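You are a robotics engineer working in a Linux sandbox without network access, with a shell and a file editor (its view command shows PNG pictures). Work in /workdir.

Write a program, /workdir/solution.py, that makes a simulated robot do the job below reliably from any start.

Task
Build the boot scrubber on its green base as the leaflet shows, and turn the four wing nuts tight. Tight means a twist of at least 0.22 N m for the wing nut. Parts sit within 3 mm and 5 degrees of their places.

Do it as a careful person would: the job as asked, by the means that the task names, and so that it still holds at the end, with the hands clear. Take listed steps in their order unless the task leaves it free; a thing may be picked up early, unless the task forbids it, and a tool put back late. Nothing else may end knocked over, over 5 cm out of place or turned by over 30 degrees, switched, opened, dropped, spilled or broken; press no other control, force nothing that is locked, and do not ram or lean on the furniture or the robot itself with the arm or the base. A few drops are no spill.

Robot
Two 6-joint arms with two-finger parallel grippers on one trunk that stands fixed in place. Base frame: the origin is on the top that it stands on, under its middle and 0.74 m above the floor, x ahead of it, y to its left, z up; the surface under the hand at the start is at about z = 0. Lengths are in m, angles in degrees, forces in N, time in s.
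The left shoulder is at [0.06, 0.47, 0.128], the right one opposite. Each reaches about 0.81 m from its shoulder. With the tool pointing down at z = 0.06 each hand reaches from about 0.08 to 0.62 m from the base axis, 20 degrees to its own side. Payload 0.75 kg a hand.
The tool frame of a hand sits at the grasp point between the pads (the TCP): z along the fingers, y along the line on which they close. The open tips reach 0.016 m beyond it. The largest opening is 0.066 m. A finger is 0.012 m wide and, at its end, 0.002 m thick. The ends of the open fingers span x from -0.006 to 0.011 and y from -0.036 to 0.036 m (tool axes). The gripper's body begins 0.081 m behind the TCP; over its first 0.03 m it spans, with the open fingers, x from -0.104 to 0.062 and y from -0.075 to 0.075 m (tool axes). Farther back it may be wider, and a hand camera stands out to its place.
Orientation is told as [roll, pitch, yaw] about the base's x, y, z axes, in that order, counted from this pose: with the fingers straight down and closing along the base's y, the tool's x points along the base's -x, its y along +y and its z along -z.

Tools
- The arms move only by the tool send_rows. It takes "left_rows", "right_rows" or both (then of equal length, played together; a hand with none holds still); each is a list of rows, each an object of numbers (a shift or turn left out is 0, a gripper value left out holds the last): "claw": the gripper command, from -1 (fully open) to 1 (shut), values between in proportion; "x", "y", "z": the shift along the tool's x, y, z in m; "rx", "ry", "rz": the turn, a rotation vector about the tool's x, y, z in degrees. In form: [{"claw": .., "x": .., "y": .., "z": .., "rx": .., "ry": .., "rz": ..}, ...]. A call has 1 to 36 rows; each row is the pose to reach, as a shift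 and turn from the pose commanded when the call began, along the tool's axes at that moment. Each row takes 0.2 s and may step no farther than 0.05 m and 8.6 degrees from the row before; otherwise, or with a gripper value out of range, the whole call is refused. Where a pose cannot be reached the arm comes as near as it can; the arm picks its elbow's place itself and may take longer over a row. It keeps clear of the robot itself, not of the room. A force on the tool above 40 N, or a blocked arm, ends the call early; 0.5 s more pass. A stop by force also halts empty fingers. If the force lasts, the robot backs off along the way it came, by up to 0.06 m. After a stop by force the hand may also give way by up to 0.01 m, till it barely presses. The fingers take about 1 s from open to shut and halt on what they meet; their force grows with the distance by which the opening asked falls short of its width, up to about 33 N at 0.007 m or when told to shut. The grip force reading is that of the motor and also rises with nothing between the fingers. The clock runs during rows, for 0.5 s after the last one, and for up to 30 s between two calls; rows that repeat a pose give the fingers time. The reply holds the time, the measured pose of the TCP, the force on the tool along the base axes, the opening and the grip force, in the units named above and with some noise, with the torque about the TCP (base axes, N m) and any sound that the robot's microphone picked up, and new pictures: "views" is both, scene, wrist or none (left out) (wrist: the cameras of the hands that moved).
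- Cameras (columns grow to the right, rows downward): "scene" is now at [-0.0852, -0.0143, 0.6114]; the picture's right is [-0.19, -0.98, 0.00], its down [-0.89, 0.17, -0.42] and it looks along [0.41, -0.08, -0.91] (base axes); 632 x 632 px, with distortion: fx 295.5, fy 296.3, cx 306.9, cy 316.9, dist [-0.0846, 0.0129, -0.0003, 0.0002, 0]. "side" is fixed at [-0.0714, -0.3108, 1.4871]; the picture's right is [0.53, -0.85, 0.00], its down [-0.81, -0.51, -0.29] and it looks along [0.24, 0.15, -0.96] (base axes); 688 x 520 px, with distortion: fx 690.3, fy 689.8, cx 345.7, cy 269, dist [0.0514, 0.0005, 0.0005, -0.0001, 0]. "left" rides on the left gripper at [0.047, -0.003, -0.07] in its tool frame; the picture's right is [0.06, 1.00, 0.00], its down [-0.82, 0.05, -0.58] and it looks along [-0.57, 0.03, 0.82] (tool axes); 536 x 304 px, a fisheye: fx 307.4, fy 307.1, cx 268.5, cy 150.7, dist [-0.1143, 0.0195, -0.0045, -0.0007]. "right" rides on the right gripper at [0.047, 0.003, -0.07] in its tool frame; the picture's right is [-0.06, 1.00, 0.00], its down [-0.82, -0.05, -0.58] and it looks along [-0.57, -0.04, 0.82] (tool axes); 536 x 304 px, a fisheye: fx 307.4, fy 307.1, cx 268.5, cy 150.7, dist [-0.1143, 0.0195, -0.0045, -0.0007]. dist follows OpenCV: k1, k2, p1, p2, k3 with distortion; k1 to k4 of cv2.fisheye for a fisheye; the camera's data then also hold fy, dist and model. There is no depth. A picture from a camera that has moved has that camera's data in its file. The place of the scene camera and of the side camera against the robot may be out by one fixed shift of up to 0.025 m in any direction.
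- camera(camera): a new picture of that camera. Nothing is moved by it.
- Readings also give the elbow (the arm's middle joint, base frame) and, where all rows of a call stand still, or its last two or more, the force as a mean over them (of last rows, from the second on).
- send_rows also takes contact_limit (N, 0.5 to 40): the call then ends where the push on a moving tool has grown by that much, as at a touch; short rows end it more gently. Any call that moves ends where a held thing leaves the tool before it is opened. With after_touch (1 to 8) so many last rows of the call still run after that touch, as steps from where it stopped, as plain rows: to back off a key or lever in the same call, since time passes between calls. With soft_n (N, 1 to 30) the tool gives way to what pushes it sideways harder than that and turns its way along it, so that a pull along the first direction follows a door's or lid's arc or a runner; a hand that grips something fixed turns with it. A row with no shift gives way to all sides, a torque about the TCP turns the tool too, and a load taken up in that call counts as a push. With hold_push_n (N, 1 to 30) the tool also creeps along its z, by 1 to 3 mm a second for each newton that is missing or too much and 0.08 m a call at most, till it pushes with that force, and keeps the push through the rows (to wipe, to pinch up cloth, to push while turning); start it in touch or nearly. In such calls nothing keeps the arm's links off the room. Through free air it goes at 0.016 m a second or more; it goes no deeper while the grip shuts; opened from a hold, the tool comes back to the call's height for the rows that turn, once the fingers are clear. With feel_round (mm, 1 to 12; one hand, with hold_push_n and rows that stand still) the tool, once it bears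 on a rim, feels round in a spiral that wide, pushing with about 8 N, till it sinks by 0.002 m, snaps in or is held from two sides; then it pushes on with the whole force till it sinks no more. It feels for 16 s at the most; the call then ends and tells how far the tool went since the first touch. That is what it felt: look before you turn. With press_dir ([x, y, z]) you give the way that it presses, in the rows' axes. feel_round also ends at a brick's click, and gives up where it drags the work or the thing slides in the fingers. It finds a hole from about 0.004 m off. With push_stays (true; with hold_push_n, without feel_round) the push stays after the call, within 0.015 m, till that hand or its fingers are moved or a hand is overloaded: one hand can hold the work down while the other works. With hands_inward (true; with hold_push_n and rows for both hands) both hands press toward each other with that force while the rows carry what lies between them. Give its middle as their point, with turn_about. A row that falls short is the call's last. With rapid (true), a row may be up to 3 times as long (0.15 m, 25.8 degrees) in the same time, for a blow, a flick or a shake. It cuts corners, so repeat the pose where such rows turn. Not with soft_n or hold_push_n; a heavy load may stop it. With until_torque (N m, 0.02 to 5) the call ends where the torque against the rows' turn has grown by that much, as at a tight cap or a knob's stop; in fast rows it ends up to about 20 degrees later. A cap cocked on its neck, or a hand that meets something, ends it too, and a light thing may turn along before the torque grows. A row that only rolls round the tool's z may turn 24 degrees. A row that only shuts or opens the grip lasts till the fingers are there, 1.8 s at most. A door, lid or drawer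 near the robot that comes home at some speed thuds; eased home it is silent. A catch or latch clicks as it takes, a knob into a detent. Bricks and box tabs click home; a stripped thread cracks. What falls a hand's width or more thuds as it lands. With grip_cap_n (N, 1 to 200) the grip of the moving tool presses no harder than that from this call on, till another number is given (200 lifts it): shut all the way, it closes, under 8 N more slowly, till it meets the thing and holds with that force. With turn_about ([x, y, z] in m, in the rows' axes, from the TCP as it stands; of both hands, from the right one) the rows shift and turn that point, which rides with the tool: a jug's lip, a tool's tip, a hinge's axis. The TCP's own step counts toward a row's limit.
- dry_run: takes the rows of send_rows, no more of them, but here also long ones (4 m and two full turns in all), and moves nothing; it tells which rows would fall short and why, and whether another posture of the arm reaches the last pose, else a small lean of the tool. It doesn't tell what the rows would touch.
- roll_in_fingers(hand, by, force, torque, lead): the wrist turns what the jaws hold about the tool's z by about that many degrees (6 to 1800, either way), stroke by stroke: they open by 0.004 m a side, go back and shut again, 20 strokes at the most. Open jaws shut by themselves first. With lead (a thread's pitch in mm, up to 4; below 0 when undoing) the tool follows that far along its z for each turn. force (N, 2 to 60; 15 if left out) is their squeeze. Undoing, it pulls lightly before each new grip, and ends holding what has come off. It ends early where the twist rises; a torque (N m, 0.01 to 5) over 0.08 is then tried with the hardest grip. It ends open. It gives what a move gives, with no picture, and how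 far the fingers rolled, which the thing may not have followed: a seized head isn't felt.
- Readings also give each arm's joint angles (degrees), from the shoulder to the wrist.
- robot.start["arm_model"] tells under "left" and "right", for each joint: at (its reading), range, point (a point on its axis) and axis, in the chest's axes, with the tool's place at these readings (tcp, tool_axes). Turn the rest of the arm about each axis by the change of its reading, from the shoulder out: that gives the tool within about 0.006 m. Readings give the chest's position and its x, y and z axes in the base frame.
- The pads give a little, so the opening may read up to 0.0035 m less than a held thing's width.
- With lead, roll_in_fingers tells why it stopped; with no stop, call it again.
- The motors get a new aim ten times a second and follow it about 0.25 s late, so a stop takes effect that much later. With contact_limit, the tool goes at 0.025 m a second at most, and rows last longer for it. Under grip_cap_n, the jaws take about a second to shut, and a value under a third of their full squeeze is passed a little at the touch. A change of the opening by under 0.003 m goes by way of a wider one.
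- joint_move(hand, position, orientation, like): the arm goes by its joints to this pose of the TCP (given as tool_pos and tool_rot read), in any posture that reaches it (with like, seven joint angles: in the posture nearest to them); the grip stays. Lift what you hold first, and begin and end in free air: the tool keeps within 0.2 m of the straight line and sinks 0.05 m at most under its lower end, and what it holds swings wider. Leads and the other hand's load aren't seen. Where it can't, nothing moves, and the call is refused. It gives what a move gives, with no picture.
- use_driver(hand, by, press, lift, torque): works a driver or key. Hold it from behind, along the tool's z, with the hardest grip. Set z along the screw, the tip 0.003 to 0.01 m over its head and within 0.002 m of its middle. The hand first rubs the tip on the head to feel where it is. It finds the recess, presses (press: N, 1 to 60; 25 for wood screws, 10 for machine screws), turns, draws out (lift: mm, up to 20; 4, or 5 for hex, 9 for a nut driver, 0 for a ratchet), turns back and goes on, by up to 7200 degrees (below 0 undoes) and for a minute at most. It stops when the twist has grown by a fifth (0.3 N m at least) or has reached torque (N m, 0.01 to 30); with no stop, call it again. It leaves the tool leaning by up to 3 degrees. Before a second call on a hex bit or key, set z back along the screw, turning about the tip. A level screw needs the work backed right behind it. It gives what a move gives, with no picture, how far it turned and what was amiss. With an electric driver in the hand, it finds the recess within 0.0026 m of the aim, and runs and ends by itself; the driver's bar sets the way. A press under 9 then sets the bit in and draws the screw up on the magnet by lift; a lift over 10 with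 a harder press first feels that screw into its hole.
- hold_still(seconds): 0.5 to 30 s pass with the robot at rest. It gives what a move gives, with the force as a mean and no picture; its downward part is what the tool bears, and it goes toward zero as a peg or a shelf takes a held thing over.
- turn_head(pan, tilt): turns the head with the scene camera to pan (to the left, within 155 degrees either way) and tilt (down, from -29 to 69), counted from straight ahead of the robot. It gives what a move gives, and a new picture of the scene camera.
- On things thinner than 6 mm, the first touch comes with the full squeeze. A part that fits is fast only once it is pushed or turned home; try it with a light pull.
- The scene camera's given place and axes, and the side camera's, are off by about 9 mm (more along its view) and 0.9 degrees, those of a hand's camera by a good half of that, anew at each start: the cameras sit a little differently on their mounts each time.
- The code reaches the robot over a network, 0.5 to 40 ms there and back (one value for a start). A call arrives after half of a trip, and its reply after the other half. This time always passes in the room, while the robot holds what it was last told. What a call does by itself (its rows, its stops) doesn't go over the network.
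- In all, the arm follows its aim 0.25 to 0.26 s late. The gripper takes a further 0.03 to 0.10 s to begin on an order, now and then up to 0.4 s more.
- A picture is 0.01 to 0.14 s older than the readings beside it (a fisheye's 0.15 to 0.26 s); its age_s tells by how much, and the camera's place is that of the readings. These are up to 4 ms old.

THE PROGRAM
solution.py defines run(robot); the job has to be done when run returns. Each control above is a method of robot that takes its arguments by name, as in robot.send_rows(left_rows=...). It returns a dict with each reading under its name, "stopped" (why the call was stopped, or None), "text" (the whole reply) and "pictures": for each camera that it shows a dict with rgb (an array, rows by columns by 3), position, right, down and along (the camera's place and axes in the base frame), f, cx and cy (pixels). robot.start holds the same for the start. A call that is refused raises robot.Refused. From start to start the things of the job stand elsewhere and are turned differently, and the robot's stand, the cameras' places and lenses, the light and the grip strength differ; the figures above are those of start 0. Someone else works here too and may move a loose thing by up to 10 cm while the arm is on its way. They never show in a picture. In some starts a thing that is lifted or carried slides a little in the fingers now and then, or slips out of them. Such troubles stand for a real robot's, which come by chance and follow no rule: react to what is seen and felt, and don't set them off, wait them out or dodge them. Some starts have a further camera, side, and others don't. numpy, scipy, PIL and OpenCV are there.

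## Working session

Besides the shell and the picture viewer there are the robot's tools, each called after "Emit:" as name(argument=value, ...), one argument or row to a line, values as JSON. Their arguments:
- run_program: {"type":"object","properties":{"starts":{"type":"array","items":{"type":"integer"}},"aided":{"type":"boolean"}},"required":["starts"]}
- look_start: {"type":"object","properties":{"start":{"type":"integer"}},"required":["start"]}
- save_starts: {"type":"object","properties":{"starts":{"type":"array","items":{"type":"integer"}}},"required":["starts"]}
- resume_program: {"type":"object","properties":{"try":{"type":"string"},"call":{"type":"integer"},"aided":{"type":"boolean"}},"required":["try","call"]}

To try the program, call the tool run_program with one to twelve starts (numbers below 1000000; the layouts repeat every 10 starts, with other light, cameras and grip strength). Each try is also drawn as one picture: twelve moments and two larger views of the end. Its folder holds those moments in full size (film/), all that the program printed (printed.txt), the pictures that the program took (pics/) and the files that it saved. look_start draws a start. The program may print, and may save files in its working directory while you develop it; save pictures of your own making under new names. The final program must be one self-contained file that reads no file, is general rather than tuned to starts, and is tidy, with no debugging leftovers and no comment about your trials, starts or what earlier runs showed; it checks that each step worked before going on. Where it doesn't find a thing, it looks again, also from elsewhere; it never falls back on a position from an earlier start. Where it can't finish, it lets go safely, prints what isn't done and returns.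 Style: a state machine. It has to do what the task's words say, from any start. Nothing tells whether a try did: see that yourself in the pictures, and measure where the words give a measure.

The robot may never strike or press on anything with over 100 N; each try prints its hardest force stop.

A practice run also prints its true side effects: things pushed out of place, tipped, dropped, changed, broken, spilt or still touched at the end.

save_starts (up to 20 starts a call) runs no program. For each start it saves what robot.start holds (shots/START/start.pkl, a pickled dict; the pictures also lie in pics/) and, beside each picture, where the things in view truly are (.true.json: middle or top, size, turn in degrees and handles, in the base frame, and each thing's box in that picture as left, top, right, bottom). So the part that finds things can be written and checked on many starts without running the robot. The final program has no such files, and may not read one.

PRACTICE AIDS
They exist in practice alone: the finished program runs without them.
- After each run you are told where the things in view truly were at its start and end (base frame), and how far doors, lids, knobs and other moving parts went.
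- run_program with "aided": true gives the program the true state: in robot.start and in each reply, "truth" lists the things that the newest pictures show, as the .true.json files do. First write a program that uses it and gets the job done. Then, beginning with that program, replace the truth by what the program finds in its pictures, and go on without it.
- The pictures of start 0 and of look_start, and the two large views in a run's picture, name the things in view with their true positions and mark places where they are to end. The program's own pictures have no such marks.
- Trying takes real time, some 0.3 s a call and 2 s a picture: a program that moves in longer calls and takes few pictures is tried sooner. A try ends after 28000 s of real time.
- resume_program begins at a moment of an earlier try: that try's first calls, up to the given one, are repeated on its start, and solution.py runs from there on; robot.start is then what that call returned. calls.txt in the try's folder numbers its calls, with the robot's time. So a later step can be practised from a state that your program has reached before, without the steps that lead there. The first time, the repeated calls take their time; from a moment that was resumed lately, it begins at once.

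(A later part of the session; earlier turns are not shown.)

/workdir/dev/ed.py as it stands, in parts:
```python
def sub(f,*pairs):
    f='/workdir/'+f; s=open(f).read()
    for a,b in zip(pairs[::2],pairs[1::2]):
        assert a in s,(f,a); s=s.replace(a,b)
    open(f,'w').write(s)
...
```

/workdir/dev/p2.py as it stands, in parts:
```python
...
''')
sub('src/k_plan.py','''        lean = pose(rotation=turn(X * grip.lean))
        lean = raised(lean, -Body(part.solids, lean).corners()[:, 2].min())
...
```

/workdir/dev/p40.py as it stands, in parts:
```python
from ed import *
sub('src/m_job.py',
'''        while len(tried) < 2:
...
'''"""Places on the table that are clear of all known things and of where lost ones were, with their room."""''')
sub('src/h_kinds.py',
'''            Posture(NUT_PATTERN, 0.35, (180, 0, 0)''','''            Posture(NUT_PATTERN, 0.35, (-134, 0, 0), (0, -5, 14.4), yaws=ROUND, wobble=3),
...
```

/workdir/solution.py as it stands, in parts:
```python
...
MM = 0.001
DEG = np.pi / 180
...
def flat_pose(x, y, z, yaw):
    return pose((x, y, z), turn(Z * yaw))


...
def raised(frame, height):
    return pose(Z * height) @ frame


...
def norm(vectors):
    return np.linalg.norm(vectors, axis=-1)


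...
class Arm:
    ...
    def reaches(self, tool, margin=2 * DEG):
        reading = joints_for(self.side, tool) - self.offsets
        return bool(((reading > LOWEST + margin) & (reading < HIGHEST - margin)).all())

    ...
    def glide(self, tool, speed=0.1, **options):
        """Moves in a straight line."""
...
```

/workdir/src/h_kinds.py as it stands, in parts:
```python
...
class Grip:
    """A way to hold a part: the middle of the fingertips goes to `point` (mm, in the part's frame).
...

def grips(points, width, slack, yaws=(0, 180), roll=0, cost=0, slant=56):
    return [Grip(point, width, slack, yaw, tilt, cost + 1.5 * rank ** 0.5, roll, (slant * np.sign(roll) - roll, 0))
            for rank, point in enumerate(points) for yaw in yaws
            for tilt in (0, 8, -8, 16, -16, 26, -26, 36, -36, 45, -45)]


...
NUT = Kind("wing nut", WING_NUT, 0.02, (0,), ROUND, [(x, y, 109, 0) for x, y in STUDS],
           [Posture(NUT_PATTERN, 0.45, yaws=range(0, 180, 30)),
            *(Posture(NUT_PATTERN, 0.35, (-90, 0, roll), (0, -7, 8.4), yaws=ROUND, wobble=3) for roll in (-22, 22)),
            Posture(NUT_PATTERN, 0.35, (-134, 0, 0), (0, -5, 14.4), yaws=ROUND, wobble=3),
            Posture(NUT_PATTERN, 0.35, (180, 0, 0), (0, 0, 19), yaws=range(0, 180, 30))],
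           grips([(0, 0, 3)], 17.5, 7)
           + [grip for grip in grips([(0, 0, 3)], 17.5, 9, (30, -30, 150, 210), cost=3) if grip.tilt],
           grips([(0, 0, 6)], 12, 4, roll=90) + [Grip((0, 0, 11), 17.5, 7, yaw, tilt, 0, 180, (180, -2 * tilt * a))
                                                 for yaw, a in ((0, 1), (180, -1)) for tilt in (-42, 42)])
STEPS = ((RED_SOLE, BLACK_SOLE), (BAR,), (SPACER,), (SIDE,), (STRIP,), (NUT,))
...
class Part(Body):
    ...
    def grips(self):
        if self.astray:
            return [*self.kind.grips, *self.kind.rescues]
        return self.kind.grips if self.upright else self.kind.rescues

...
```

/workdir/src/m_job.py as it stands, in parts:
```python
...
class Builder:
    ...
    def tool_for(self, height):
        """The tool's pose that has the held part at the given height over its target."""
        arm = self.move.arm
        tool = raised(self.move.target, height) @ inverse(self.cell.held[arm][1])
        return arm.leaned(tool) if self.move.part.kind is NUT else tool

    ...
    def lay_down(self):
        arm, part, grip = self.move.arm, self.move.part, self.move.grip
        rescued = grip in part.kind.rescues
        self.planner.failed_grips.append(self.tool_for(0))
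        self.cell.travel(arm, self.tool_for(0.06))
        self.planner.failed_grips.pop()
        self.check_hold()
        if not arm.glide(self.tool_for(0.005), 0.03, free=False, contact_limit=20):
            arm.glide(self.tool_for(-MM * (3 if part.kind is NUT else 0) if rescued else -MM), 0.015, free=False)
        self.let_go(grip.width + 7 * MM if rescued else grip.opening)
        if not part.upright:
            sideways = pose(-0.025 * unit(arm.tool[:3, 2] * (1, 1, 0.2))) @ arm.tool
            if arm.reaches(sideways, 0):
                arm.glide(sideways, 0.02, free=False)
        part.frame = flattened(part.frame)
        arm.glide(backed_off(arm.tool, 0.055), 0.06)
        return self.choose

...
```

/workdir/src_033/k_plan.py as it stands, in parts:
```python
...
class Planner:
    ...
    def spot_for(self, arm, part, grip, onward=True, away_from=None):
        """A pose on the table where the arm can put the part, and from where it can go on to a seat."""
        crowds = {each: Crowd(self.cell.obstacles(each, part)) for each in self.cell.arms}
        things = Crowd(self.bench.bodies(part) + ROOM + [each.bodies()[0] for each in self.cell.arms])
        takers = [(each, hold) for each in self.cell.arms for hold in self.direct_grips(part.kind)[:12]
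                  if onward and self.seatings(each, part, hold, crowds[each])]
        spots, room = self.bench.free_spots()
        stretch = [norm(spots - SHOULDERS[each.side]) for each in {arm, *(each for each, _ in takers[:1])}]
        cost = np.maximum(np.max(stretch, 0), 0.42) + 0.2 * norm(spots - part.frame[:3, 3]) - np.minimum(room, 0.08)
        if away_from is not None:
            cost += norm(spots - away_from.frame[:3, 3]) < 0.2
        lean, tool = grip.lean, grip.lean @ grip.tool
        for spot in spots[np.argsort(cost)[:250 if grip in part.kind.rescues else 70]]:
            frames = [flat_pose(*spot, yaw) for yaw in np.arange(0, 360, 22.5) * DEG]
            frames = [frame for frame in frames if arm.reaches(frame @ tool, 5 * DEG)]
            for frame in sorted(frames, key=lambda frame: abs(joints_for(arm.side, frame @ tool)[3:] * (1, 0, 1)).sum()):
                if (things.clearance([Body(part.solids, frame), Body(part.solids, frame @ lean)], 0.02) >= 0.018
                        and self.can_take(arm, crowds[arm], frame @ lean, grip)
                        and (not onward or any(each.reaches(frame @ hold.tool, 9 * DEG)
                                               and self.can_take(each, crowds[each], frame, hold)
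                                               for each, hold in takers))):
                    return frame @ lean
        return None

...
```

```bash
cd /workdir/dev; python3 - <<'E'
from ed import sub
import os; os.chdir('..')
sub('src/h_kinds.py','''           grips([(0, 0, 6)], 12, 4, roll=90) + [Grip((0, 0, 11), 17.5, 7, yaw, tilt, 0, 180, (180, -2 * tilt * a))
                                                 for yaw, a in ((0, 1), (180, -1)) for tilt in (-42, 42)])''','''           grips([(0, 0, 6)], 12, 4, roll=90, slant=50)
           + [Grip((0, 0, 11), 17.5, 7, yaw, tilt, 0, 180, (180, -2 * tilt * a))
              for yaw, a in ((0, 1), (180, -1)) for tilt in (-42, 42)])''')
sub('src/h_kinds.py','''def grips(points, width, slack, yaws=(0, 180), roll=0, cost=0, slant=56):
''','''def grips(points, width, slack, yaws=(0, 180), roll=0, cost=0, slant=56):
    """Grips at the points, the first preferred. With a `roll`, the hand stands at the `slant` when it lets go."""
''')
sub('src/m_job.py','''        rescued = grip in part.kind.rescues
''','''        rescued = grip in part.kind.rescues
        press = (1 if not rescued else 3 if part.kind is NUT else 0) * MM
''')
sub('src/m_job.py','''arm.glide(self.tool_for(-MM * (3 if part.kind is NUT else 0) if rescued else -MM), 0.015, free=False)''','''arm.glide(self.tool_for(-press), 0.015, free=False)''')
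sub('src/k_plan.py','''        lean, tool = grip.lean, grip.lean @ grip.tool
        for spot in spots[np.argsort(cost)[:250 if grip in part.kind.rescues else 70]]:
            frames = [flat_pose(*spot, yaw) for yaw in np.arange(0, 360, 22.5) * DEG]
            frames = [frame for frame in frames if arm.reaches(frame @ tool, 5 * DEG)]
''','''        lean, tool, rescued = grip.lean, grip.lean @ grip.tool, grip in part.kind.rescues
        cost += rescued * np.maximum(0.24 - norm(spots), 0)
        for spot in spots[np.argsort(cost)[:250 if rescued else 70]]:
            frames = [flat_pose(*spot, yaw) for yaw in np.arange(0, 360, 22.5) * DEG]
            frames = [frame for frame in frames
                      if arm.reaches(frame @ tool, 5 * DEG) and arm.reaches(raised(frame @ tool, 0.06))]
''')
E
python3 mk.py; python3 lint.py; cd ..; python3 -c "import solution"; wc solution.py; diff -r src_033 src; grep -n "open(\|pickle\|truth\|import " solution.py
```

```text
undefined set()
used once []
attrs once []
lines 2669 longest 125 over 125: 0
['            print("setback in %s: %s" % (state.__name__, setback))', '        print("not done: " + ", ".join(left) if left else "the boot scrubber is built and its wing nuts are tight")']
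  2669  16794 142670 solution.py
diff -r src_033/h_kinds.py src/h_kinds.py
28,29c28,30
< def grips(points, width, slack, yaws=(0, 180), roll=0, cost=0):
<     return [Grip(point, width, slack, yaw, tilt, cost + 1.5 * rank ** 0.5, roll, (56 * np.sign(roll) - roll, 0))
---
> def grips(points, width, slack, yaws=(0, 180), roll=0, cost=0, slant=56):
>     """Grips at the points, the first preferred. With a `roll`, the hand stands at the `slant` when it lets go."""
>     return [Grip(point, width, slack, yaw, tilt, cost + 1.5 * rank ** 0.5, roll, (slant * np.sign(roll) - roll, 0))
112a114
>             Posture(NUT_PATTERN, 0.35, (-134, 0, 0), (0, -5, 14.4), yaws=ROUND, wobble=3),
116,117c118,120
<            grips([(0, 3, 6)], 12, 4, roll=90) + [Grip((0, 0, 11), 17.5, 7, yaw, tilt, 0, 180, (180, -2 * tilt * a))
<                                                  for yaw, a in ((0, 1), (180, -1)) for tilt in (-42, 42)])
---
>            grips([(0, 0, 6)], 12, 4, roll=90, slant=50)
>            + [Grip((0, 0, 11), 17.5, 7, yaw, tilt, 0, 180, (180, -2 * tilt * a))
>               for yaw, a in ((0, 1), (180, -1)) for tilt in (-42, 42)])
diff -r src_033/i_bench.py src/i_bench.py
13c13
<         self.unexplained, self.upset = np.zeros((0, 3)), set()
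---
>         self.unexplained, self.doubtful, self.upset = np.zeros((0, 3)), [], set()
92a93
>         self.doubtful.append(part.frame[:3, 3] * (1, 1, 0))
218c219
<             trials.append((min(merit, 3 * score, support[:, 1].sum() / 30), trial.frame))
---
>             trials.append((min(merit, 3 * score, 2.3 * share(support), support[:, 1].sum() / 30), trial.frame))
238c239
<         """Places on the table that are clear of all known things, with the room around each."""
---
>         """Places on the table that are clear of all known things and of where lost ones were, with their room."""
243,244c244,245
<         if len(self.unexplained):
<             room = np.minimum(room, norm(spots[:, None] - self.unexplained[::3]).min(1))
---
>         for points in filter(len, (self.unexplained[::3], self.doubtful)):
>             room = np.minimum(room, norm(spots[:, None] - points).min(1))
diff -r src_033/k_plan.py src/k_plan.py
103,104c103,105
<         lean, tool = grip.lean, grip.lean @ grip.tool
<         for spot in spots[np.argsort(cost)[:250 if grip in part.kind.rescues else 70]]:
---
>         lean, tool, rescued = grip.lean, grip.lean @ grip.tool, grip in part.kind.rescues
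>         cost += rescued * np.maximum(0.24 - norm(spots), 0)
>         for spot in spots[np.argsort(cost)[:250 if rescued else 70]]:
106c107,108
<             frames = [frame for frame in frames if arm.reaches(frame @ tool, 5 * DEG)]
---
>             frames = [frame for frame in frames
>                       if arm.reaches(frame @ tool, 5 * DEG) and arm.reaches(raised(frame @ tool, 0.06))]
diff -r src_033/m_job.py src/m_job.py
97a98
>             bench.ruled_out.clear()
118c119
<         part.astray, spot = True, part.frame[:3, 3]
---
>         bench, spot, part.astray = self.bench, part.frame[:3, 3], True
120,121c121,127
<         if len(views) < 2 or not self.bench.trace(views, part, 0.17):
<             self.bench.parts.remove(part)
---
>         if len(views) < 2 or not bench.trace(views, part, 0.17):
>             bench.parts.remove(part)
>             bench.doubtful.append(spot * (1, 1, 0))
>             for view in views if part.kind is NUT else ():
>                 bench.take_stock([view], whole_table=False)
>         elif part.kind is NUT:
>             part.astray = Crowd(bench.built()).clearance([part], 0.01) < 0.01
133c139
<         while len(tried) < 2:
---
>         while len(views) < 2 and len(distances) > 1:
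144c150,151
<                 break
---
>                 distances = distances[1:]
>                 self.cell.withdraw(arm)
220a228
>         press = (1 if not rescued else 3 if part.kind is NUT else 0) * MM
226c234
<             arm.glide(self.tool_for(0 if rescued else -MM), 0.015, free=False)
---
>             arm.glide(self.tool_for(-press), 0.015, free=False)
3:import contextlib
4:import functools
5:import itertools
7:import cv2
8:import numpy as np
9:from scipy import ndimage
10:from scipy.optimize import least_squares
11:from scipy.spatial import ConvexHull
12:from scipy.spatial.transform import Rotation
```

```bash
cd /workdir; rm -rf src_037; cp -r src src_037; cp solution.py dev/solution_037.py; tail -5 solution.py; md5sum solution.py
```

```text
        print("not done: " + ", ".join(left) if left else "the boot scrubber is built and its wing nuts are tight")


def run(robot):
    Builder(robot).run()
600d5e436d7957972e0fbab1ca6d0798  solution.py
```

Emit:
run_program(
  starts=[106,107,108,109,110,111,112,113,114,115],
  aided=false,
)

```text
start 106: the program ran to its end; ended at 2888 s after 1240 calls; force stops 0; side effects: none; picture: runs/037_start106/film.png
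truly, at the start (base frame, m): black sole brush middle [0.371, 0.341, 0.023], turned 83.0 degrees; red sole brush middle [0.381, 0.41, 0.023], turned -92.0 degrees; red sole brush middle [0.242, 0.615, 0.023], turned -123.0 degrees; black sole brush middle [0.394, 0.491, 0.023], turned -101.0 degrees; scraper bar middle [0.619, 0.249, 0.016], turned 1.0 degrees; yellow side brush middle [0.299, -0.05, 0.02], turned -85.0 degrees; cover strip middle [0.302, -0.229, 0.018], turned -88.0 degrees; scraper bar middle [0.571, 0.446, 0.016], turned 105.0 degrees; yellow side brush middle [0.34, -0.14, 0.02], turned -91.0 degrees; cover strip middle [0.304, -0.287, 0.018], turned -88.0 degrees; spacer tube middle [0.519, -0.141, 0.018], turned -98.0 degrees; spacer tube middle [0.421, -0.236, 0.018], turned 126.0 degrees; spacer tube middle [0.456, -0.028, 0.018], turned -111.0 degrees; spacer tube middle [0.451, -0.319, 0.018], turned -135.0 degrees; wing nut middle [0.375, -0.366, 0.01], turned -128.0 degrees; wing nut middle [0.488, -0.244, 0.01], turned -45.0 degrees
truly, at the end (base frame, m): black sole brush middle [0.314, 0.22, 0.032], turned 90.0 degrees; red sole brush middle [0.315, 0.127, 0.032], turned -90.0 degrees; red sole brush middle [0.314, 0.173, 0.032], turned -90.0 degrees; black sole brush middle [0.315, 0.082, 0.032], turned -89.0 degrees; scraper bar middle [0.246, 0.151, 0.041], turned -89.0 degrees; yellow side brush middle [0.314, 0.249, 0.084], turned -90.0 degrees; cover strip middle [0.314, 0.263, 0.108], turned 90.0 degrees; scraper bar middle [0.382, 0.151, 0.041], turned 91.0 degrees; yellow side brush middle [0.315, 0.053, 0.084], turned 90.0 degrees; cover strip middle [0.315, 0.039, 0.108], turned -90.0 degrees; spacer tube middle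 [0.246, 0.262, 0.047], turned 31.0 degrees; spacer tube middle [0.382, 0.263, 0.047], turned -121.0 degrees; spacer tube middle [0.247, 0.039, 0.047], turned -114.0 degrees; spacer tube middle [0.382, 0.039, 0.047], turned -18.0 degrees; wing nut middle [0.247, 0.038, 0.122], turned -4.0 degrees; wing nut middle [0.245, 0.262, 0.122], turned 170.0 degrees
the boot scrubber is built and its wing nuts are tight

start 107: the program ran to its end; ended at 2976 s after 1294 calls; force stops 0; side effects: none; picture: runs/037_start107/film.png
truly, at the start (base frame, m): black sole brush middle [0.443, 0.384, 0.023], turned 177.0 degrees; red sole brush middle [0.563, 0.312, 0.023], turned 169.0 degrees; red sole brush middle [0.322, 0.497, 0.023], turned -97.0 degrees; black sole brush middle [0.307, 0.317, 0.023], turned -84.0 degrees; scraper bar middle [0.221, 0.598, 0.016], turned 18.0 degrees; yellow side brush middle [0.32, -0.085, 0.02], turned -92.0 degrees; cover strip middle [0.28, -0.302, 0.018], turned -114.0 degrees; scraper bar middle [0.493, 0.456, 0.016], turned 91.0 degrees; yellow side brush middle [0.263, -0.181, 0.02], turned -97.0 degrees; cover strip middle [0.256, -0.354, 0.018], turned -114.0 degrees; spacer tube middle [0.472, -0.1, 0.018], turned -44.0 degrees; spacer tube middle [0.415, -0.313, 0.018], turned 75.0 degrees; spacer tube middle [0.566, 0.12, 0.018], turned 169.0 degrees; spacer tube middle [0.477, -0.371, 0.018], turned 164.0 degrees; wing nut middle [0.489, 0.174, 0.01], turned -100.0 degrees; wing nut middle [0.389, -0.177, 0.01], turned 146.0 degrees
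truly, at the end (base frame, m): black sole brush middle [0.314, 0.168, 0.032], turned -90.0 degrees; red sole brush middle [0.314, 0.076, 0.032], turned -90.0 degrees; red sole brush middle [0.314, 0.123, 0.032], turned -90.0 degrees; black sole brush middle [0.314, 0.03, 0.032], turned -90.0 degrees; scraper bar middle [0.382, 0.099, 0.041], turned 90.0 degrees; yellow side brush middle [0.315, 0.197, 0.084], turned -90.0 degrees; cover strip middle [0.315, 0.211, 0.108], turned 90.0 degrees; scraper bar middle [0.245, 0.1, 0.041], turned -90.0 degrees; yellow side brush middle [0.313, 0.002, 0.084], turned 90.0 degrees; cover strip middle [0.313, -0.013, 0.108], turned -90.0 degrees; spacer tube middle [0.381, -0.013, 0.047], turned -13.0 degrees; spacer tube middle [0.245, -0.012, 0.047], turned 130.0 degrees; spacer tube middle [0.246, 0.212, 0.047], turned 143.0 degrees; spacer tube middle [0.382, 0.211, 0.047], turned -39.0 degrees; wing nut middle [0.246, 0.212, 0.122], turned 54.0 degrees; wing nut middle [0.245, -0.012, 0.122], turned -7.0 degrees
the boot scrubber is built and its wing nuts are tight

start 108: the program ran to its end; ended at 3495 s after 1452 calls; force stops 0; side effects: none; picture: runs/037_start108/film.png
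truly, at the start (base frame, m): black sole brush middle [0.238, 0.037, 0.023], turned -74.0 degrees; red sole brush middle [0.422, 0.221, 0.023], turned 1.0 degrees; red sole brush middle [0.101, 0.263, 0.023], turned 133.0 degrees; black sole brush middle [0.289, 0.185, 0.023], turned -91.0 degrees; scraper bar middle [0.489, 0.11, 0.016], turned -100.0 degrees; yellow side brush middle [0.264, -0.351, 0.02], turned -81.0 degrees; cover strip middle [0.305, -0.526, 0.018], turned -90.0 degrees; scraper bar middle [0.583, 0.052, 0.016], turned -99.0 degrees; yellow side brush middle [0.31, -0.453, 0.02], turned -95.0 degrees; cover strip middle [0.305, -0.584, 0.018], turned -90.0 degrees; spacer tube middle [0.454, -0.49, 0.018], turned -96.0 degrees; spacer tube middle [0.472, -0.353, 0.018], turned -6.0 degrees; spacer tube middle [0.423, -0.322, 0.018], turned -29.0 degrees; spacer tube middle [0.169, -0.577, 0.018], turned 129.0 degrees; wing nut middle [0.438, -0.444, 0.01], turned 176.0 degrees; wing nut middle [0.526, -0.115, 0.01], turned 38.0 degrees
truly, at the end (base frame, m): black sole brush middle [0.315, -0.081, 0.032], turned 90.0 degrees; red sole brush middle [0.314, -0.127, 0.032], turned -90.0 degrees; red sole brush middle [0.314, -0.173, 0.032], turned 90.0 degrees; black sole brush middle [0.314, -0.219, 0.032], turned 90.0 degrees; scraper bar middle [0.246, -0.15, 0.041], turned -90.0 degrees; yellow side brush middle [0.315, -0.053, 0.084], turned -90.0 degrees; cover strip middle [0.314, -0.262, 0.108], turned -90.0 degrees; scraper bar middle [0.383, -0.15, 0.041], turned 90.0 degrees; yellow side brush middle [0.314, -0.248, 0.084], turned 90.0 degrees; cover strip middle [0.315, -0.039, 0.108], turned -91.0 degrees; spacer tube middle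 [0.247, -0.038, 0.047], turned -44.0 degrees; spacer tube middle [0.246, -0.263, 0.047], turned -9.0 degrees; spacer tube middle [0.382, -0.263, 0.047], turned -1.0 degrees; spacer tube middle [0.383, -0.039, 0.047], turned 142.0 degrees; wing nut middle [0.382, -0.263, 0.122], turned -31.0 degrees; wing nut middle [0.382, -0.039, 0.122], turned 175.0 degrees
setback in bring: the right arm was stopped on its way
setback in grasp: the red sole brush has been moved
setback in grasp: the fingers did not get down
setback in grasp: the scraper bar has slipped out
setback in grasp: the scraper bar has slipped out
the boot scrubber is built and its wing nuts are tight

start 109: the program ran to its end; ended at 2658 s after 1173 calls; force stops 0; side effects: none; picture: runs/037_start109/film.png
truly, at the start (base frame, m): black sole brush middle [0.333, 0.247, 0.023], turned -94.0 degrees; red sole brush middle [0.246, 0.317, 0.023], turned -88.0 degrees; red sole brush middle [0.282, 0.503, 0.023], turned 53.0 degrees; black sole brush middle [0.316, 0.406, 0.023], turned 94.0 degrees; scraper bar middle [0.46, 0.376, 0.016], turned -90.0 degrees; yellow side brush middle [0.341, -0.141, 0.02], turned 92.0 degrees; cover strip middle [0.301, -0.323, 0.018], turned -90.0 degrees; scraper bar middle [0.598, 0.319, 0.016], turned -98.0 degrees; yellow side brush middle [0.275, -0.241, 0.02], turned 82.0 degrees; cover strip middle [0.301, -0.381, 0.018], turned -90.0 degrees; spacer tube middle [0.588, 0.06, 0.018], turned 65.0 degrees; spacer tube middle [0.463, -0.069, 0.018], turned -168.0 degrees; spacer tube middle [0.257, -0.447, 0.018], turned 78.0 degrees; spacer tube middle [0.468, 0.015, 0.018], turned 57.0 degrees; wing nut middle [0.492, 0.108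, 0.01], turned 45.0 degrees; wing nut middle [0.5, 0.059, 0.01], turned 168.0 degrees
truly, at the end (base frame, m): black sole brush middle [0.315, 0.12, 0.032], turned -90.0 degrees; red sole brush middle [0.315, 0.074, 0.032], turned -90.0 degrees; red sole brush middle [0.314, 0.028, 0.032], turned 90.0 degrees; black sole brush middle [0.315, -0.019, 0.032], turned 90.0 degrees; scraper bar middle [0.247, 0.05, 0.041], turned -90.0 degrees; yellow side brush middle [0.316, -0.047, 0.084], turned 90.0 degrees; cover strip middle [0.315, 0.162, 0.108], turned 90.0 degrees; scraper bar middle [0.383, 0.05, 0.041], turned 90.0 degrees; yellow side brush middle [0.315, 0.148, 0.084], turned -90.0 degrees; cover strip middle [0.316, -0.062, 0.108], turned -90.0 degrees; spacer tube middle [0.382, 0.163, 0.047], turned 32.0 degrees; spacer tube middle [0.247, -0.062, 0.047], turned -101.0 degrees; spacer tube middle [0.384, -0.061, 0.047], turned 130.0 degrees; spacer tube middle [0.247, 0.163, 0.047], turned 54.0 degrees; wing nut middle [0.382, 0.163, 0.122], turned 56.0 degrees; wing nut middle [0.246, 0.162, 0.122], turned -127.0 degrees
the boot scrubber is built and its wing nuts are tight

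start 110: the program ran to its end; ended at 3097 s after 1330 calls; force stops 0; side effects: none; picture: runs/037_start110/film.png
truly, at the start (base frame, m): black sole brush middle [0.486, -0.126, 0.023], turned 177.0 degrees; red sole brush middle [0.396, 0.086, 0.023], turned -38.0 degrees; red sole brush middle [0.234, 0.274, 0.023], turned -96.0 degrees; black sole brush middle [0.109, 0.128, 0.023], turned -109.0 degrees; scraper bar middle [0.256, 0.362, 0.016], turned 6.0 degrees; yellow side brush middle [0.295, -0.352, 0.02], turned -97.0 degrees; cover strip middle [0.222, -0.554, 0.018], turned -90.0 degrees; scraper bar middle [0.512, 0.106, 0.016], turned -90.0 degrees; yellow side brush middle [0.292, -0.454, 0.02], turned -85.0 degrees; cover strip middle [0.221, -0.612, 0.018], turned -90.0 degrees; spacer tube middle [0.577, -0.102, 0.018], turned -14.0 degrees; spacer tube middle [0.473, -0.248, 0.018], turned -33.0 degrees; spacer tube middle [0.394, -0.606, 0.018], turned 157.0 degrees; spacer tube middle [0.416, -0.373, 0.018], turned -97.0 degrees; wing nut middle [0.275, -0.673, 0.01], turned 61.0 degrees; wing nut middle [0.44, -0.165, 0.01], turned 98.0 degrees
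truly, at the end (base frame, m): black sole brush middle [0.311, -0.085, 0.032], turned 89.0 degrees; red sole brush middle [0.31, -0.177, 0.032], turned -91.0 degrees; red sole brush middle [0.31, -0.131, 0.032], turned 90.0 degrees; black sole brush middle [0.309, -0.223, 0.032], turned 89.0 degrees; scraper bar middle [0.242, -0.152, 0.041], turned -91.0 degrees; yellow side brush middle [0.31, -0.252, 0.084], turned 90.0 degrees; cover strip middle [0.309, -0.266, 0.108], turned -91.0 degrees; scraper bar middle [0.378, -0.154, 0.041], turned 89.0 degrees; yellow side brush middle [0.311, -0.056, 0.084], turned -91.0 degrees; cover strip middle [0.311, -0.041, 0.108], turned -91.0 degrees; spacer tube middle [0.379, -0.043, 0.047], turned -15.0 degrees; spacer tube middle [0.377, -0.267, 0.047], turned -38.0 degrees; spacer tube middle [0.243, -0.041, 0.047], turned -112.0 degrees; spacer tube middle [0.242, -0.265, 0.047], turned -100.0 degrees; wing nut middle [0.379, -0.042, 0.122], turned 13.0 degrees; wing nut middle [0.243, -0.041, 0.122], turned 1.0 degrees
setback in grasp: the red sole brush has slipped out
setback in align: the wing nut has slid too far in the fingers
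the boot scrubber is built and its wing nuts are tight

start 111: the program ran to its end; ended at 2651 s after 1159 calls; force stops 0; side effects: none; picture: runs/037_start111/film.png
truly, at the start (base frame, m): black sole brush middle [0.148, 0.286, 0.023], turned 95.0 degrees; red sole brush middle [0.165, 0.352, 0.023], turned -83.0 degrees; red sole brush middle [0.531, 0.387, 0.023], turned -26.0 degrees; black sole brush middle [0.3, 0.488, 0.023], turned 154.0 degrees; scraper bar middle [0.394, 0.448, 0.016], turned -92.0 degrees; yellow side brush middle [0.211, -0.095, 0.02], turned -83.0 degrees; cover strip middle [0.281, -0.276, 0.018], turned -94.0 degrees; scraper bar middle [0.446, 0.361, 0.016], turned -90.0 degrees; yellow side brush middle [0.178, -0.196, 0.02], turned -87.0 degrees; cover strip middle [0.277, -0.334, 0.018], turned -94.0 degrees; spacer tube middle [0.53, 0.131, 0.018], turned -151.0 degrees; spacer tube middle [0.393, -0.042, 0.018], turned 160.0 degrees; spacer tube middle [0.444, -0.162, 0.018], turned -4.0 degrees; spacer tube middle [0.433, -0.435, 0.018], turned 7.0 degrees; wing nut middle [0.405, 0.2, 0.01], turned 149.0 degrees; wing nut middle [0.442, 0.072, 0.01], turned -124.0 degrees
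truly, at the end (base frame, m): black sole brush middle [0.264, 0.17, 0.032], turned 90.0 degrees; red sole brush middle [0.264, 0.078, 0.032], turned -90.0 degrees; red sole brush middle [0.264, 0.124, 0.032], turned -90.0 degrees; black sole brush middle [0.265, 0.031, 0.032], turned 90.0 degrees; scraper bar middle [0.332, 0.101, 0.041], turned 90.0 degrees; yellow side brush middle [0.265, 0.003, 0.084], turned 90.0 degrees; cover strip middle [0.264, 0.213, 0.108], turned 90.0 degrees; scraper bar middle [0.195, 0.1, 0.041], turned -90.0 degrees; yellow side brush middle [0.264, 0.198, 0.084], turned -90.0 degrees; cover strip middle [0.265, -0.011, 0.108], turned -90.0 degrees; spacer tube middle [0.331, 0.213, 0.047], turned -51.0 degrees; spacer tube middle [0.197, -0.011, 0.047], turned -137.0 degrees; spacer tube middle [0.195, 0.213, 0.047], turned -14.0 degrees; spacer tube middle [0.333, -0.01, 0.047], turned 74.0 degrees; wing nut middle [0.197, -0.011, 0.122], turned -162.0 degrees; wing nut middle [0.331, 0.213, 0.122], turned 58.0 degrees
the boot scrubber is built and its wing nuts are tight

start 112: the program ran to its end; ended at 3000 s after 1240 calls; force stops 0; side effects: none; picture: runs/037_start112/film.png
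truly, at the start (base frame, m): black sole brush middle [0.303, 0.144, 0.023], turned -98.0 degrees; red sole brush middle [0.293, 0.226, 0.023], turned -108.0 degrees; red sole brush middle [0.301, 0.322, 0.023], turned 85.0 degrees; black sole brush middle [0.688, 0.127, 0.023], turned -32.0 degrees; scraper bar middle [0.409, 0.429, 0.016], turned 160.0 degrees; yellow side brush middle [0.278, -0.247, 0.02], turned -100.0 degrees; cover strip middle [0.284, -0.45, 0.018], turned -84.0 degrees; scraper bar middle [0.476, 0.212, 0.016], turned -73.0 degrees; yellow side brush middle [0.305, -0.344, 0.02], turned -90.0 degrees; cover strip middle [0.29, -0.508, 0.018], turned -84.0 degrees; spacer tube middle [0.513, -0.173, 0.018], turned 136.0 degrees; spacer tube middle [0.423, -0.311, 0.018], turned 72.0 degrees; spacer tube middle [0.389, -0.57, 0.018], turned 145.0 degrees; spacer tube middle [0.471, -0.42, 0.018], turned -47.0 degrees; wing nut middle [0.476, -0.349, 0.01], turned -19.0 degrees; wing nut middle [0.42, -0.472, 0.01], turned 36.0 degrees
truly, at the end (base frame, m): black sole brush middle [0.313, 0.02, 0.032], turned -90.0 degrees; red sole brush middle [0.312, -0.073, 0.032], turned -90.0 degrees; red sole brush middle [0.312, -0.026, 0.032], turned 90.0 degrees; black sole brush middle [0.313, -0.119, 0.032], turned -90.0 degrees; scraper bar middle [0.381, -0.05, 0.041], turned 90.0 degrees; yellow side brush middle [0.312, -0.147, 0.084], turned 90.0 degrees; cover strip middle [0.312, -0.162, 0.108], turned -90.0 degrees; scraper bar middle [0.245, -0.05, 0.041], turned -90.0 degrees; yellow side brush middle [0.313, 0.047, 0.084], turned -90.0 degrees; cover strip middle [0.313, 0.063, 0.108], turned 90.0 degrees; spacer tube middle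 [0.38, -0.162, 0.047], turned 142.0 degrees; spacer tube middle [0.245, -0.162, 0.047], turned 74.0 degrees; spacer tube middle [0.382, 0.062, 0.047], turned -37.0 degrees; spacer tube middle [0.245, 0.062, 0.047], turned 19.0 degrees; wing nut middle [0.244, -0.162, 0.122], turned 173.0 degrees; wing nut middle [0.38, -0.162, 0.122], turned 157.0 degrees
setback in bring: the left arm was stopped on its way
the boot scrubber is built and its wing nuts are tight

start 113: the program ran to its end; ended at 2775 s after 1189 calls; force stops 0; side effects: none; picture: runs/037_start113/film.png
truly, at the start (base frame, m): black sole brush middle [0.261, 0.346, 0.023], turned -88.0 degrees; red sole brush middle [0.553, 0.172, 0.023], turned 53.0 degrees; red sole brush middle [0.284, 0.593, 0.023], turned 51.0 degrees; black sole brush middle [0.268, 0.452, 0.023], turned -72.0 degrees; scraper bar middle [0.426, 0.481, 0.016], turned -93.0 degrees; yellow side brush middle [0.333, -0.06, 0.02], turned -90.0 degrees; cover strip middle [0.185, -0.235, 0.018], turned -79.0 degrees; scraper bar middle [0.572, 0.393, 0.016], turned -128.0 degrees; yellow side brush middle [0.31, -0.15, 0.02], turned -87.0 degrees; cover strip middle [0.196, -0.292, 0.018], turned -79.0 degrees; spacer tube middle [0.506, 0.023, 0.018], turned -90.0 degrees; spacer tube middle [0.513, -0.163, 0.018], turned -108.0 degrees; spacer tube middle [0.368, -0.269, 0.018], turned 147.0 degrees; spacer tube middle [0.385, -0.337, 0.018], turned 119.0 degrees; wing nut middle [0.505, -0.068, 0.01], turned 110.0 degrees; wing nut middle [0.382, -0.215, 0.01], turned 0.0 degrees
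truly, at the end (base frame, m): black sole brush middle [0.315, 0.219, 0.032], turned -89.0 degrees; red sole brush middle [0.315, 0.128, 0.032], turned 90.0 degrees; red sole brush middle [0.315, 0.174, 0.032], turned 90.0 degrees; black sole brush middle [0.315, 0.081, 0.032], turned -90.0 degrees; scraper bar middle [0.247, 0.15, 0.041], turned -90.0 degrees; yellow side brush middle [0.315, 0.247, 0.084], turned -90.0 degrees; cover strip middle [0.315, 0.262, 0.108], turned 90.0 degrees; scraper bar middle [0.383, 0.151, 0.041], turned 90.0 degrees; yellow side brush middle [0.315, 0.053, 0.084], turned 90.0 degrees; cover strip middle [0.314, 0.039, 0.108], turned -90.0 degrees; spacer tube middle [0.382, 0.263, 0.047], turned -55.0 degrees; spacer tube middle [0.246, 0.262, 0.047], turned -2.0 degrees; spacer tube middle [0.247, 0.038, 0.047], turned -177.0 degrees; spacer tube middle [0.383, 0.039, 0.047], turned -140.0 degrees; wing nut middle [0.383, 0.039, 0.122], turned 28.0 degrees; wing nut middle [0.246, 0.262, 0.122], turned -126.0 degrees
the boot scrubber is built and its wing nuts are tight

start 114: the program ran to its end; ended at 2892 s after 1246 calls; force stops 0; side effects: none; picture: runs/037_start114/film.png
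truly, at the start (base frame, m): black sole brush middle [0.104, 0.138, 0.023], turned 119.0 degrees; red sole brush middle [0.225, 0.322, 0.023], turned -89.0 degrees; red sole brush middle [0.272, 0.457, 0.023], turned 84.0 degrees; black sole brush middle [0.279, 0.392, 0.023], turned -92.0 degrees; scraper bar middle [0.434, 0.372, 0.016], turned -85.0 degrees; yellow side brush middle [0.265, -0.132, 0.02], turned -90.0 degrees; cover strip middle [0.335, -0.323, 0.018], turned -91.0 degrees; scraper bar middle [0.619, 0.281, 0.016], turned 135.0 degrees; yellow side brush middle [0.271, -0.233, 0.02], turned -103.0 degrees; cover strip middle [0.334, -0.381, 0.018], turned -91.0 degrees; spacer tube middle [0.471, 0.144, 0.018], turned 128.0 degrees; spacer tube middle [0.578, 0.055, 0.018], turned 95.0 degrees; spacer tube middle [0.494, -0.173, 0.018], turned 62.0 degrees; spacer tube middle [0.48, -0.354, 0.018], turned -64.0 degrees; wing nut middle [0.576, 0.134, 0.01], turned 7.0 degrees; wing nut middle [0.465, -0.007, 0.01], turned 90.0 degrees
truly, at the end (base frame, m): black sole brush middle [0.314, 0.121, 0.032], turned -89.0 degrees; red sole brush middle [0.314, 0.074, 0.032], turned -89.0 degrees; red sole brush middle [0.314, 0.029, 0.032], turned 91.0 degrees; black sole brush middle [0.315, -0.018, 0.032], turned -89.0 degrees; scraper bar middle [0.246, 0.05, 0.041], turned -89.0 degrees; yellow side brush middle [0.316, -0.046, 0.084], turned 91.0 degrees; cover strip middle [0.313, 0.163, 0.108], turned 91.0 degrees; scraper bar middle [0.383, 0.051, 0.041], turned 91.0 degrees; yellow side brush middle [0.313, 0.149, 0.084], turned -90.0 degrees; cover strip middle [0.316, -0.061, 0.108], turned -90.0 degrees; spacer tube middle [0.381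, 0.164, 0.047], turned 128.0 degrees; spacer tube middle [0.245, 0.162, 0.047], turned 113.0 degrees; spacer tube middle [0.384, -0.06, 0.047], turned 81.0 degrees; spacer tube middle [0.247, -0.061, 0.047], turned -11.0 degrees; wing nut middle [0.381, 0.164, 0.122], turned 54.0 degrees; wing nut middle [0.245, 0.163, 0.122], turned 55.0 degrees
setback in grasp: the wing nut has been moved
the boot scrubber is built and its wing nuts are tight

start 115: the program ran to its end; ended at 2893 s after 1230 calls; force stops 0; side effects: none; picture: runs/037_start115/film.png
truly, at the start (base frame, m): black sole brush middle [0.151, 0.228, 0.023], turned -98.0 degrees; red sole brush middle [0.247, 0.297, 0.023], turned 97.0 degrees; red sole brush middle [0.348, 0.502, 0.023], turned -42.0 degrees; black sole brush middle [0.222, 0.379, 0.023], turned -75.0 degrees; scraper bar middle [0.458, 0.348, 0.016], turned -93.0 degrees; yellow side brush middle [0.299, -0.148, 0.02], turned -92.0 degrees; cover strip middle [0.176, -0.249, 0.018], turned -73.0 degrees; scraper bar middle [0.55, 0.357, 0.016], turned 79.0 degrees; yellow side brush middle [0.387, -0.252, 0.02], turned -86.0 degrees; cover strip middle [0.192, -0.305, 0.018], turned -73.0 degrees; spacer tube middle [0.481, 0.067, 0.018], turned -49.0 degrees; spacer tube middle [0.586, 0.081, 0.018], turned -92.0 degrees; spacer tube middle [0.504, -0.082, 0.018], turned -160.0 degrees; spacer tube middle [0.531, 0.022, 0.018], turned 39.0 degrees; wing nut middle [0.463, -0.076, 0.01], turned -92.0 degrees; wing nut middle [0.47, 0.122, 0.01], turned 93.0 degrees
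truly, at the end (base frame, m): black sole brush middle [0.313, 0.12, 0.032], turned -90.0 degrees; red sole brush middle [0.313, 0.073, 0.032], turned 90.0 degrees; red sole brush middle [0.313, 0.028, 0.032], turned -90.0 degrees; black sole brush middle [0.312, -0.019, 0.032], turned -90.0 degrees; scraper bar middle [0.245, 0.05, 0.041], turned -90.0 degrees; yellow side brush middle [0.313, -0.047, 0.084], turned 90.0 degrees; cover strip middle [0.313, 0.163, 0.108], turned 90.0 degrees; scraper bar middle [0.381, 0.05, 0.041], turned 90.0 degrees; yellow side brush middle [0.313, 0.148, 0.084], turned -90.0 degrees; cover strip middle [0.312, -0.062, 0.108], turned -91.0 degrees; spacer tube middle [0.381, 0.162, 0.047], turned 10.0 degrees; spacer tube middle [0.38, -0.062, 0.047], turned -168.0 degrees; spacer tube middle [0.244, -0.062, 0.047], turned -118.0 degrees; spacer tube middle [0.245, 0.163, 0.047], turned 6.0 degrees; wing nut middle [0.245, 0.162, 0.122], turned -135.0 degrees; wing nut middle [0.381, 0.162, 0.122], turned -125.0 degrees
the boot scrubber is built and its wing nuts are tight
```

```bash
cd /workdir; md5sum solution.py; cat dev/ends.py; cd dev; python3 ends.py 037; cd ..; ls -la v/a.jpg; ls runs/037_start108 runs/037_start108/film; for s in 108 110 112 114; do echo == $s; cat runs/037_start$s/printed.txt; done
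```

```text
600d5e436d7957972e0fbab1ca6d0798  solution.py
import cv2,numpy as np,glob,sys
ims=[]
for d in sorted(glob.glob('/workdir/runs/%s_start*'%sys.argv[1])):
    im=cv2.imread(sorted(glob.glob(d+'/film/*'))[-1]); hsv=cv2.cvtColor(im,cv2.COLOR_BGR2HSV)
    m=cv2.GaussianBlur((((hsv[...,0]<6)|(hsv[...,0]>172))&(hsv[...,1]>140)&(hsv[...,2]>35)).astype(np.float32),(0,0),12)
    y,x=np.unravel_index(m.argmax(),m.shape); im=np.pad(im,((90,90),(90,90),(0,0)))[y+10:y+150,x:x+180]
    im=cv2.resize(im,None,fx=2.2,fy=2.2,interpolation=cv2.INTER_CUBIC); cv2.putText(im,d.split('start')[-1],(5,25),0,0.9,(255,255,255),2); ims.append(im)
while len(ims)%4: ims.append(ims[0]*0)
cv2.imwrite('/workdir/v/a.jpg',np.vstack([np.hstack(ims[i:i+4]) for i in range(0,len(ims),4)]))
-rw-r--r-- 1 agent agent 213388 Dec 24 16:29 v/a.jpg
runs/037_start108:
calls.txt
film
film.png
pics
printed.txt
solution.py

runs/037_start108/film:
00_0s.png
01_173s.png
02_651s.png
03_920s.png
04_1387s.png
05_1565s.png
06_1888s.png
07_2052s.png
08_2212s.png
09_2561s.png
10_3010s.png
11_3495s.png
== 108
setback in bring: the right arm was stopped on its way
setback in grasp: the red sole brush has been moved
setback in grasp: the fingers did not get down
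setback in grasp: the scraper bar has slipped out
setback in grasp: the scraper bar has slipped out
the boot scrubber is built and its wing nuts are tight
== 110
setback in grasp: the red sole brush has slipped out
setback in align: the wing nut has slid too far in the fingers
the boot scrubber is built and its wing nuts are tight
== 112
setback in bring: the left arm was stopped on its way
the boot scrubber is built and its wing nuts are tight
== 114
setback in grasp: the wing nut has been moved
the boot scrubber is built and its wing nuts are tight
```

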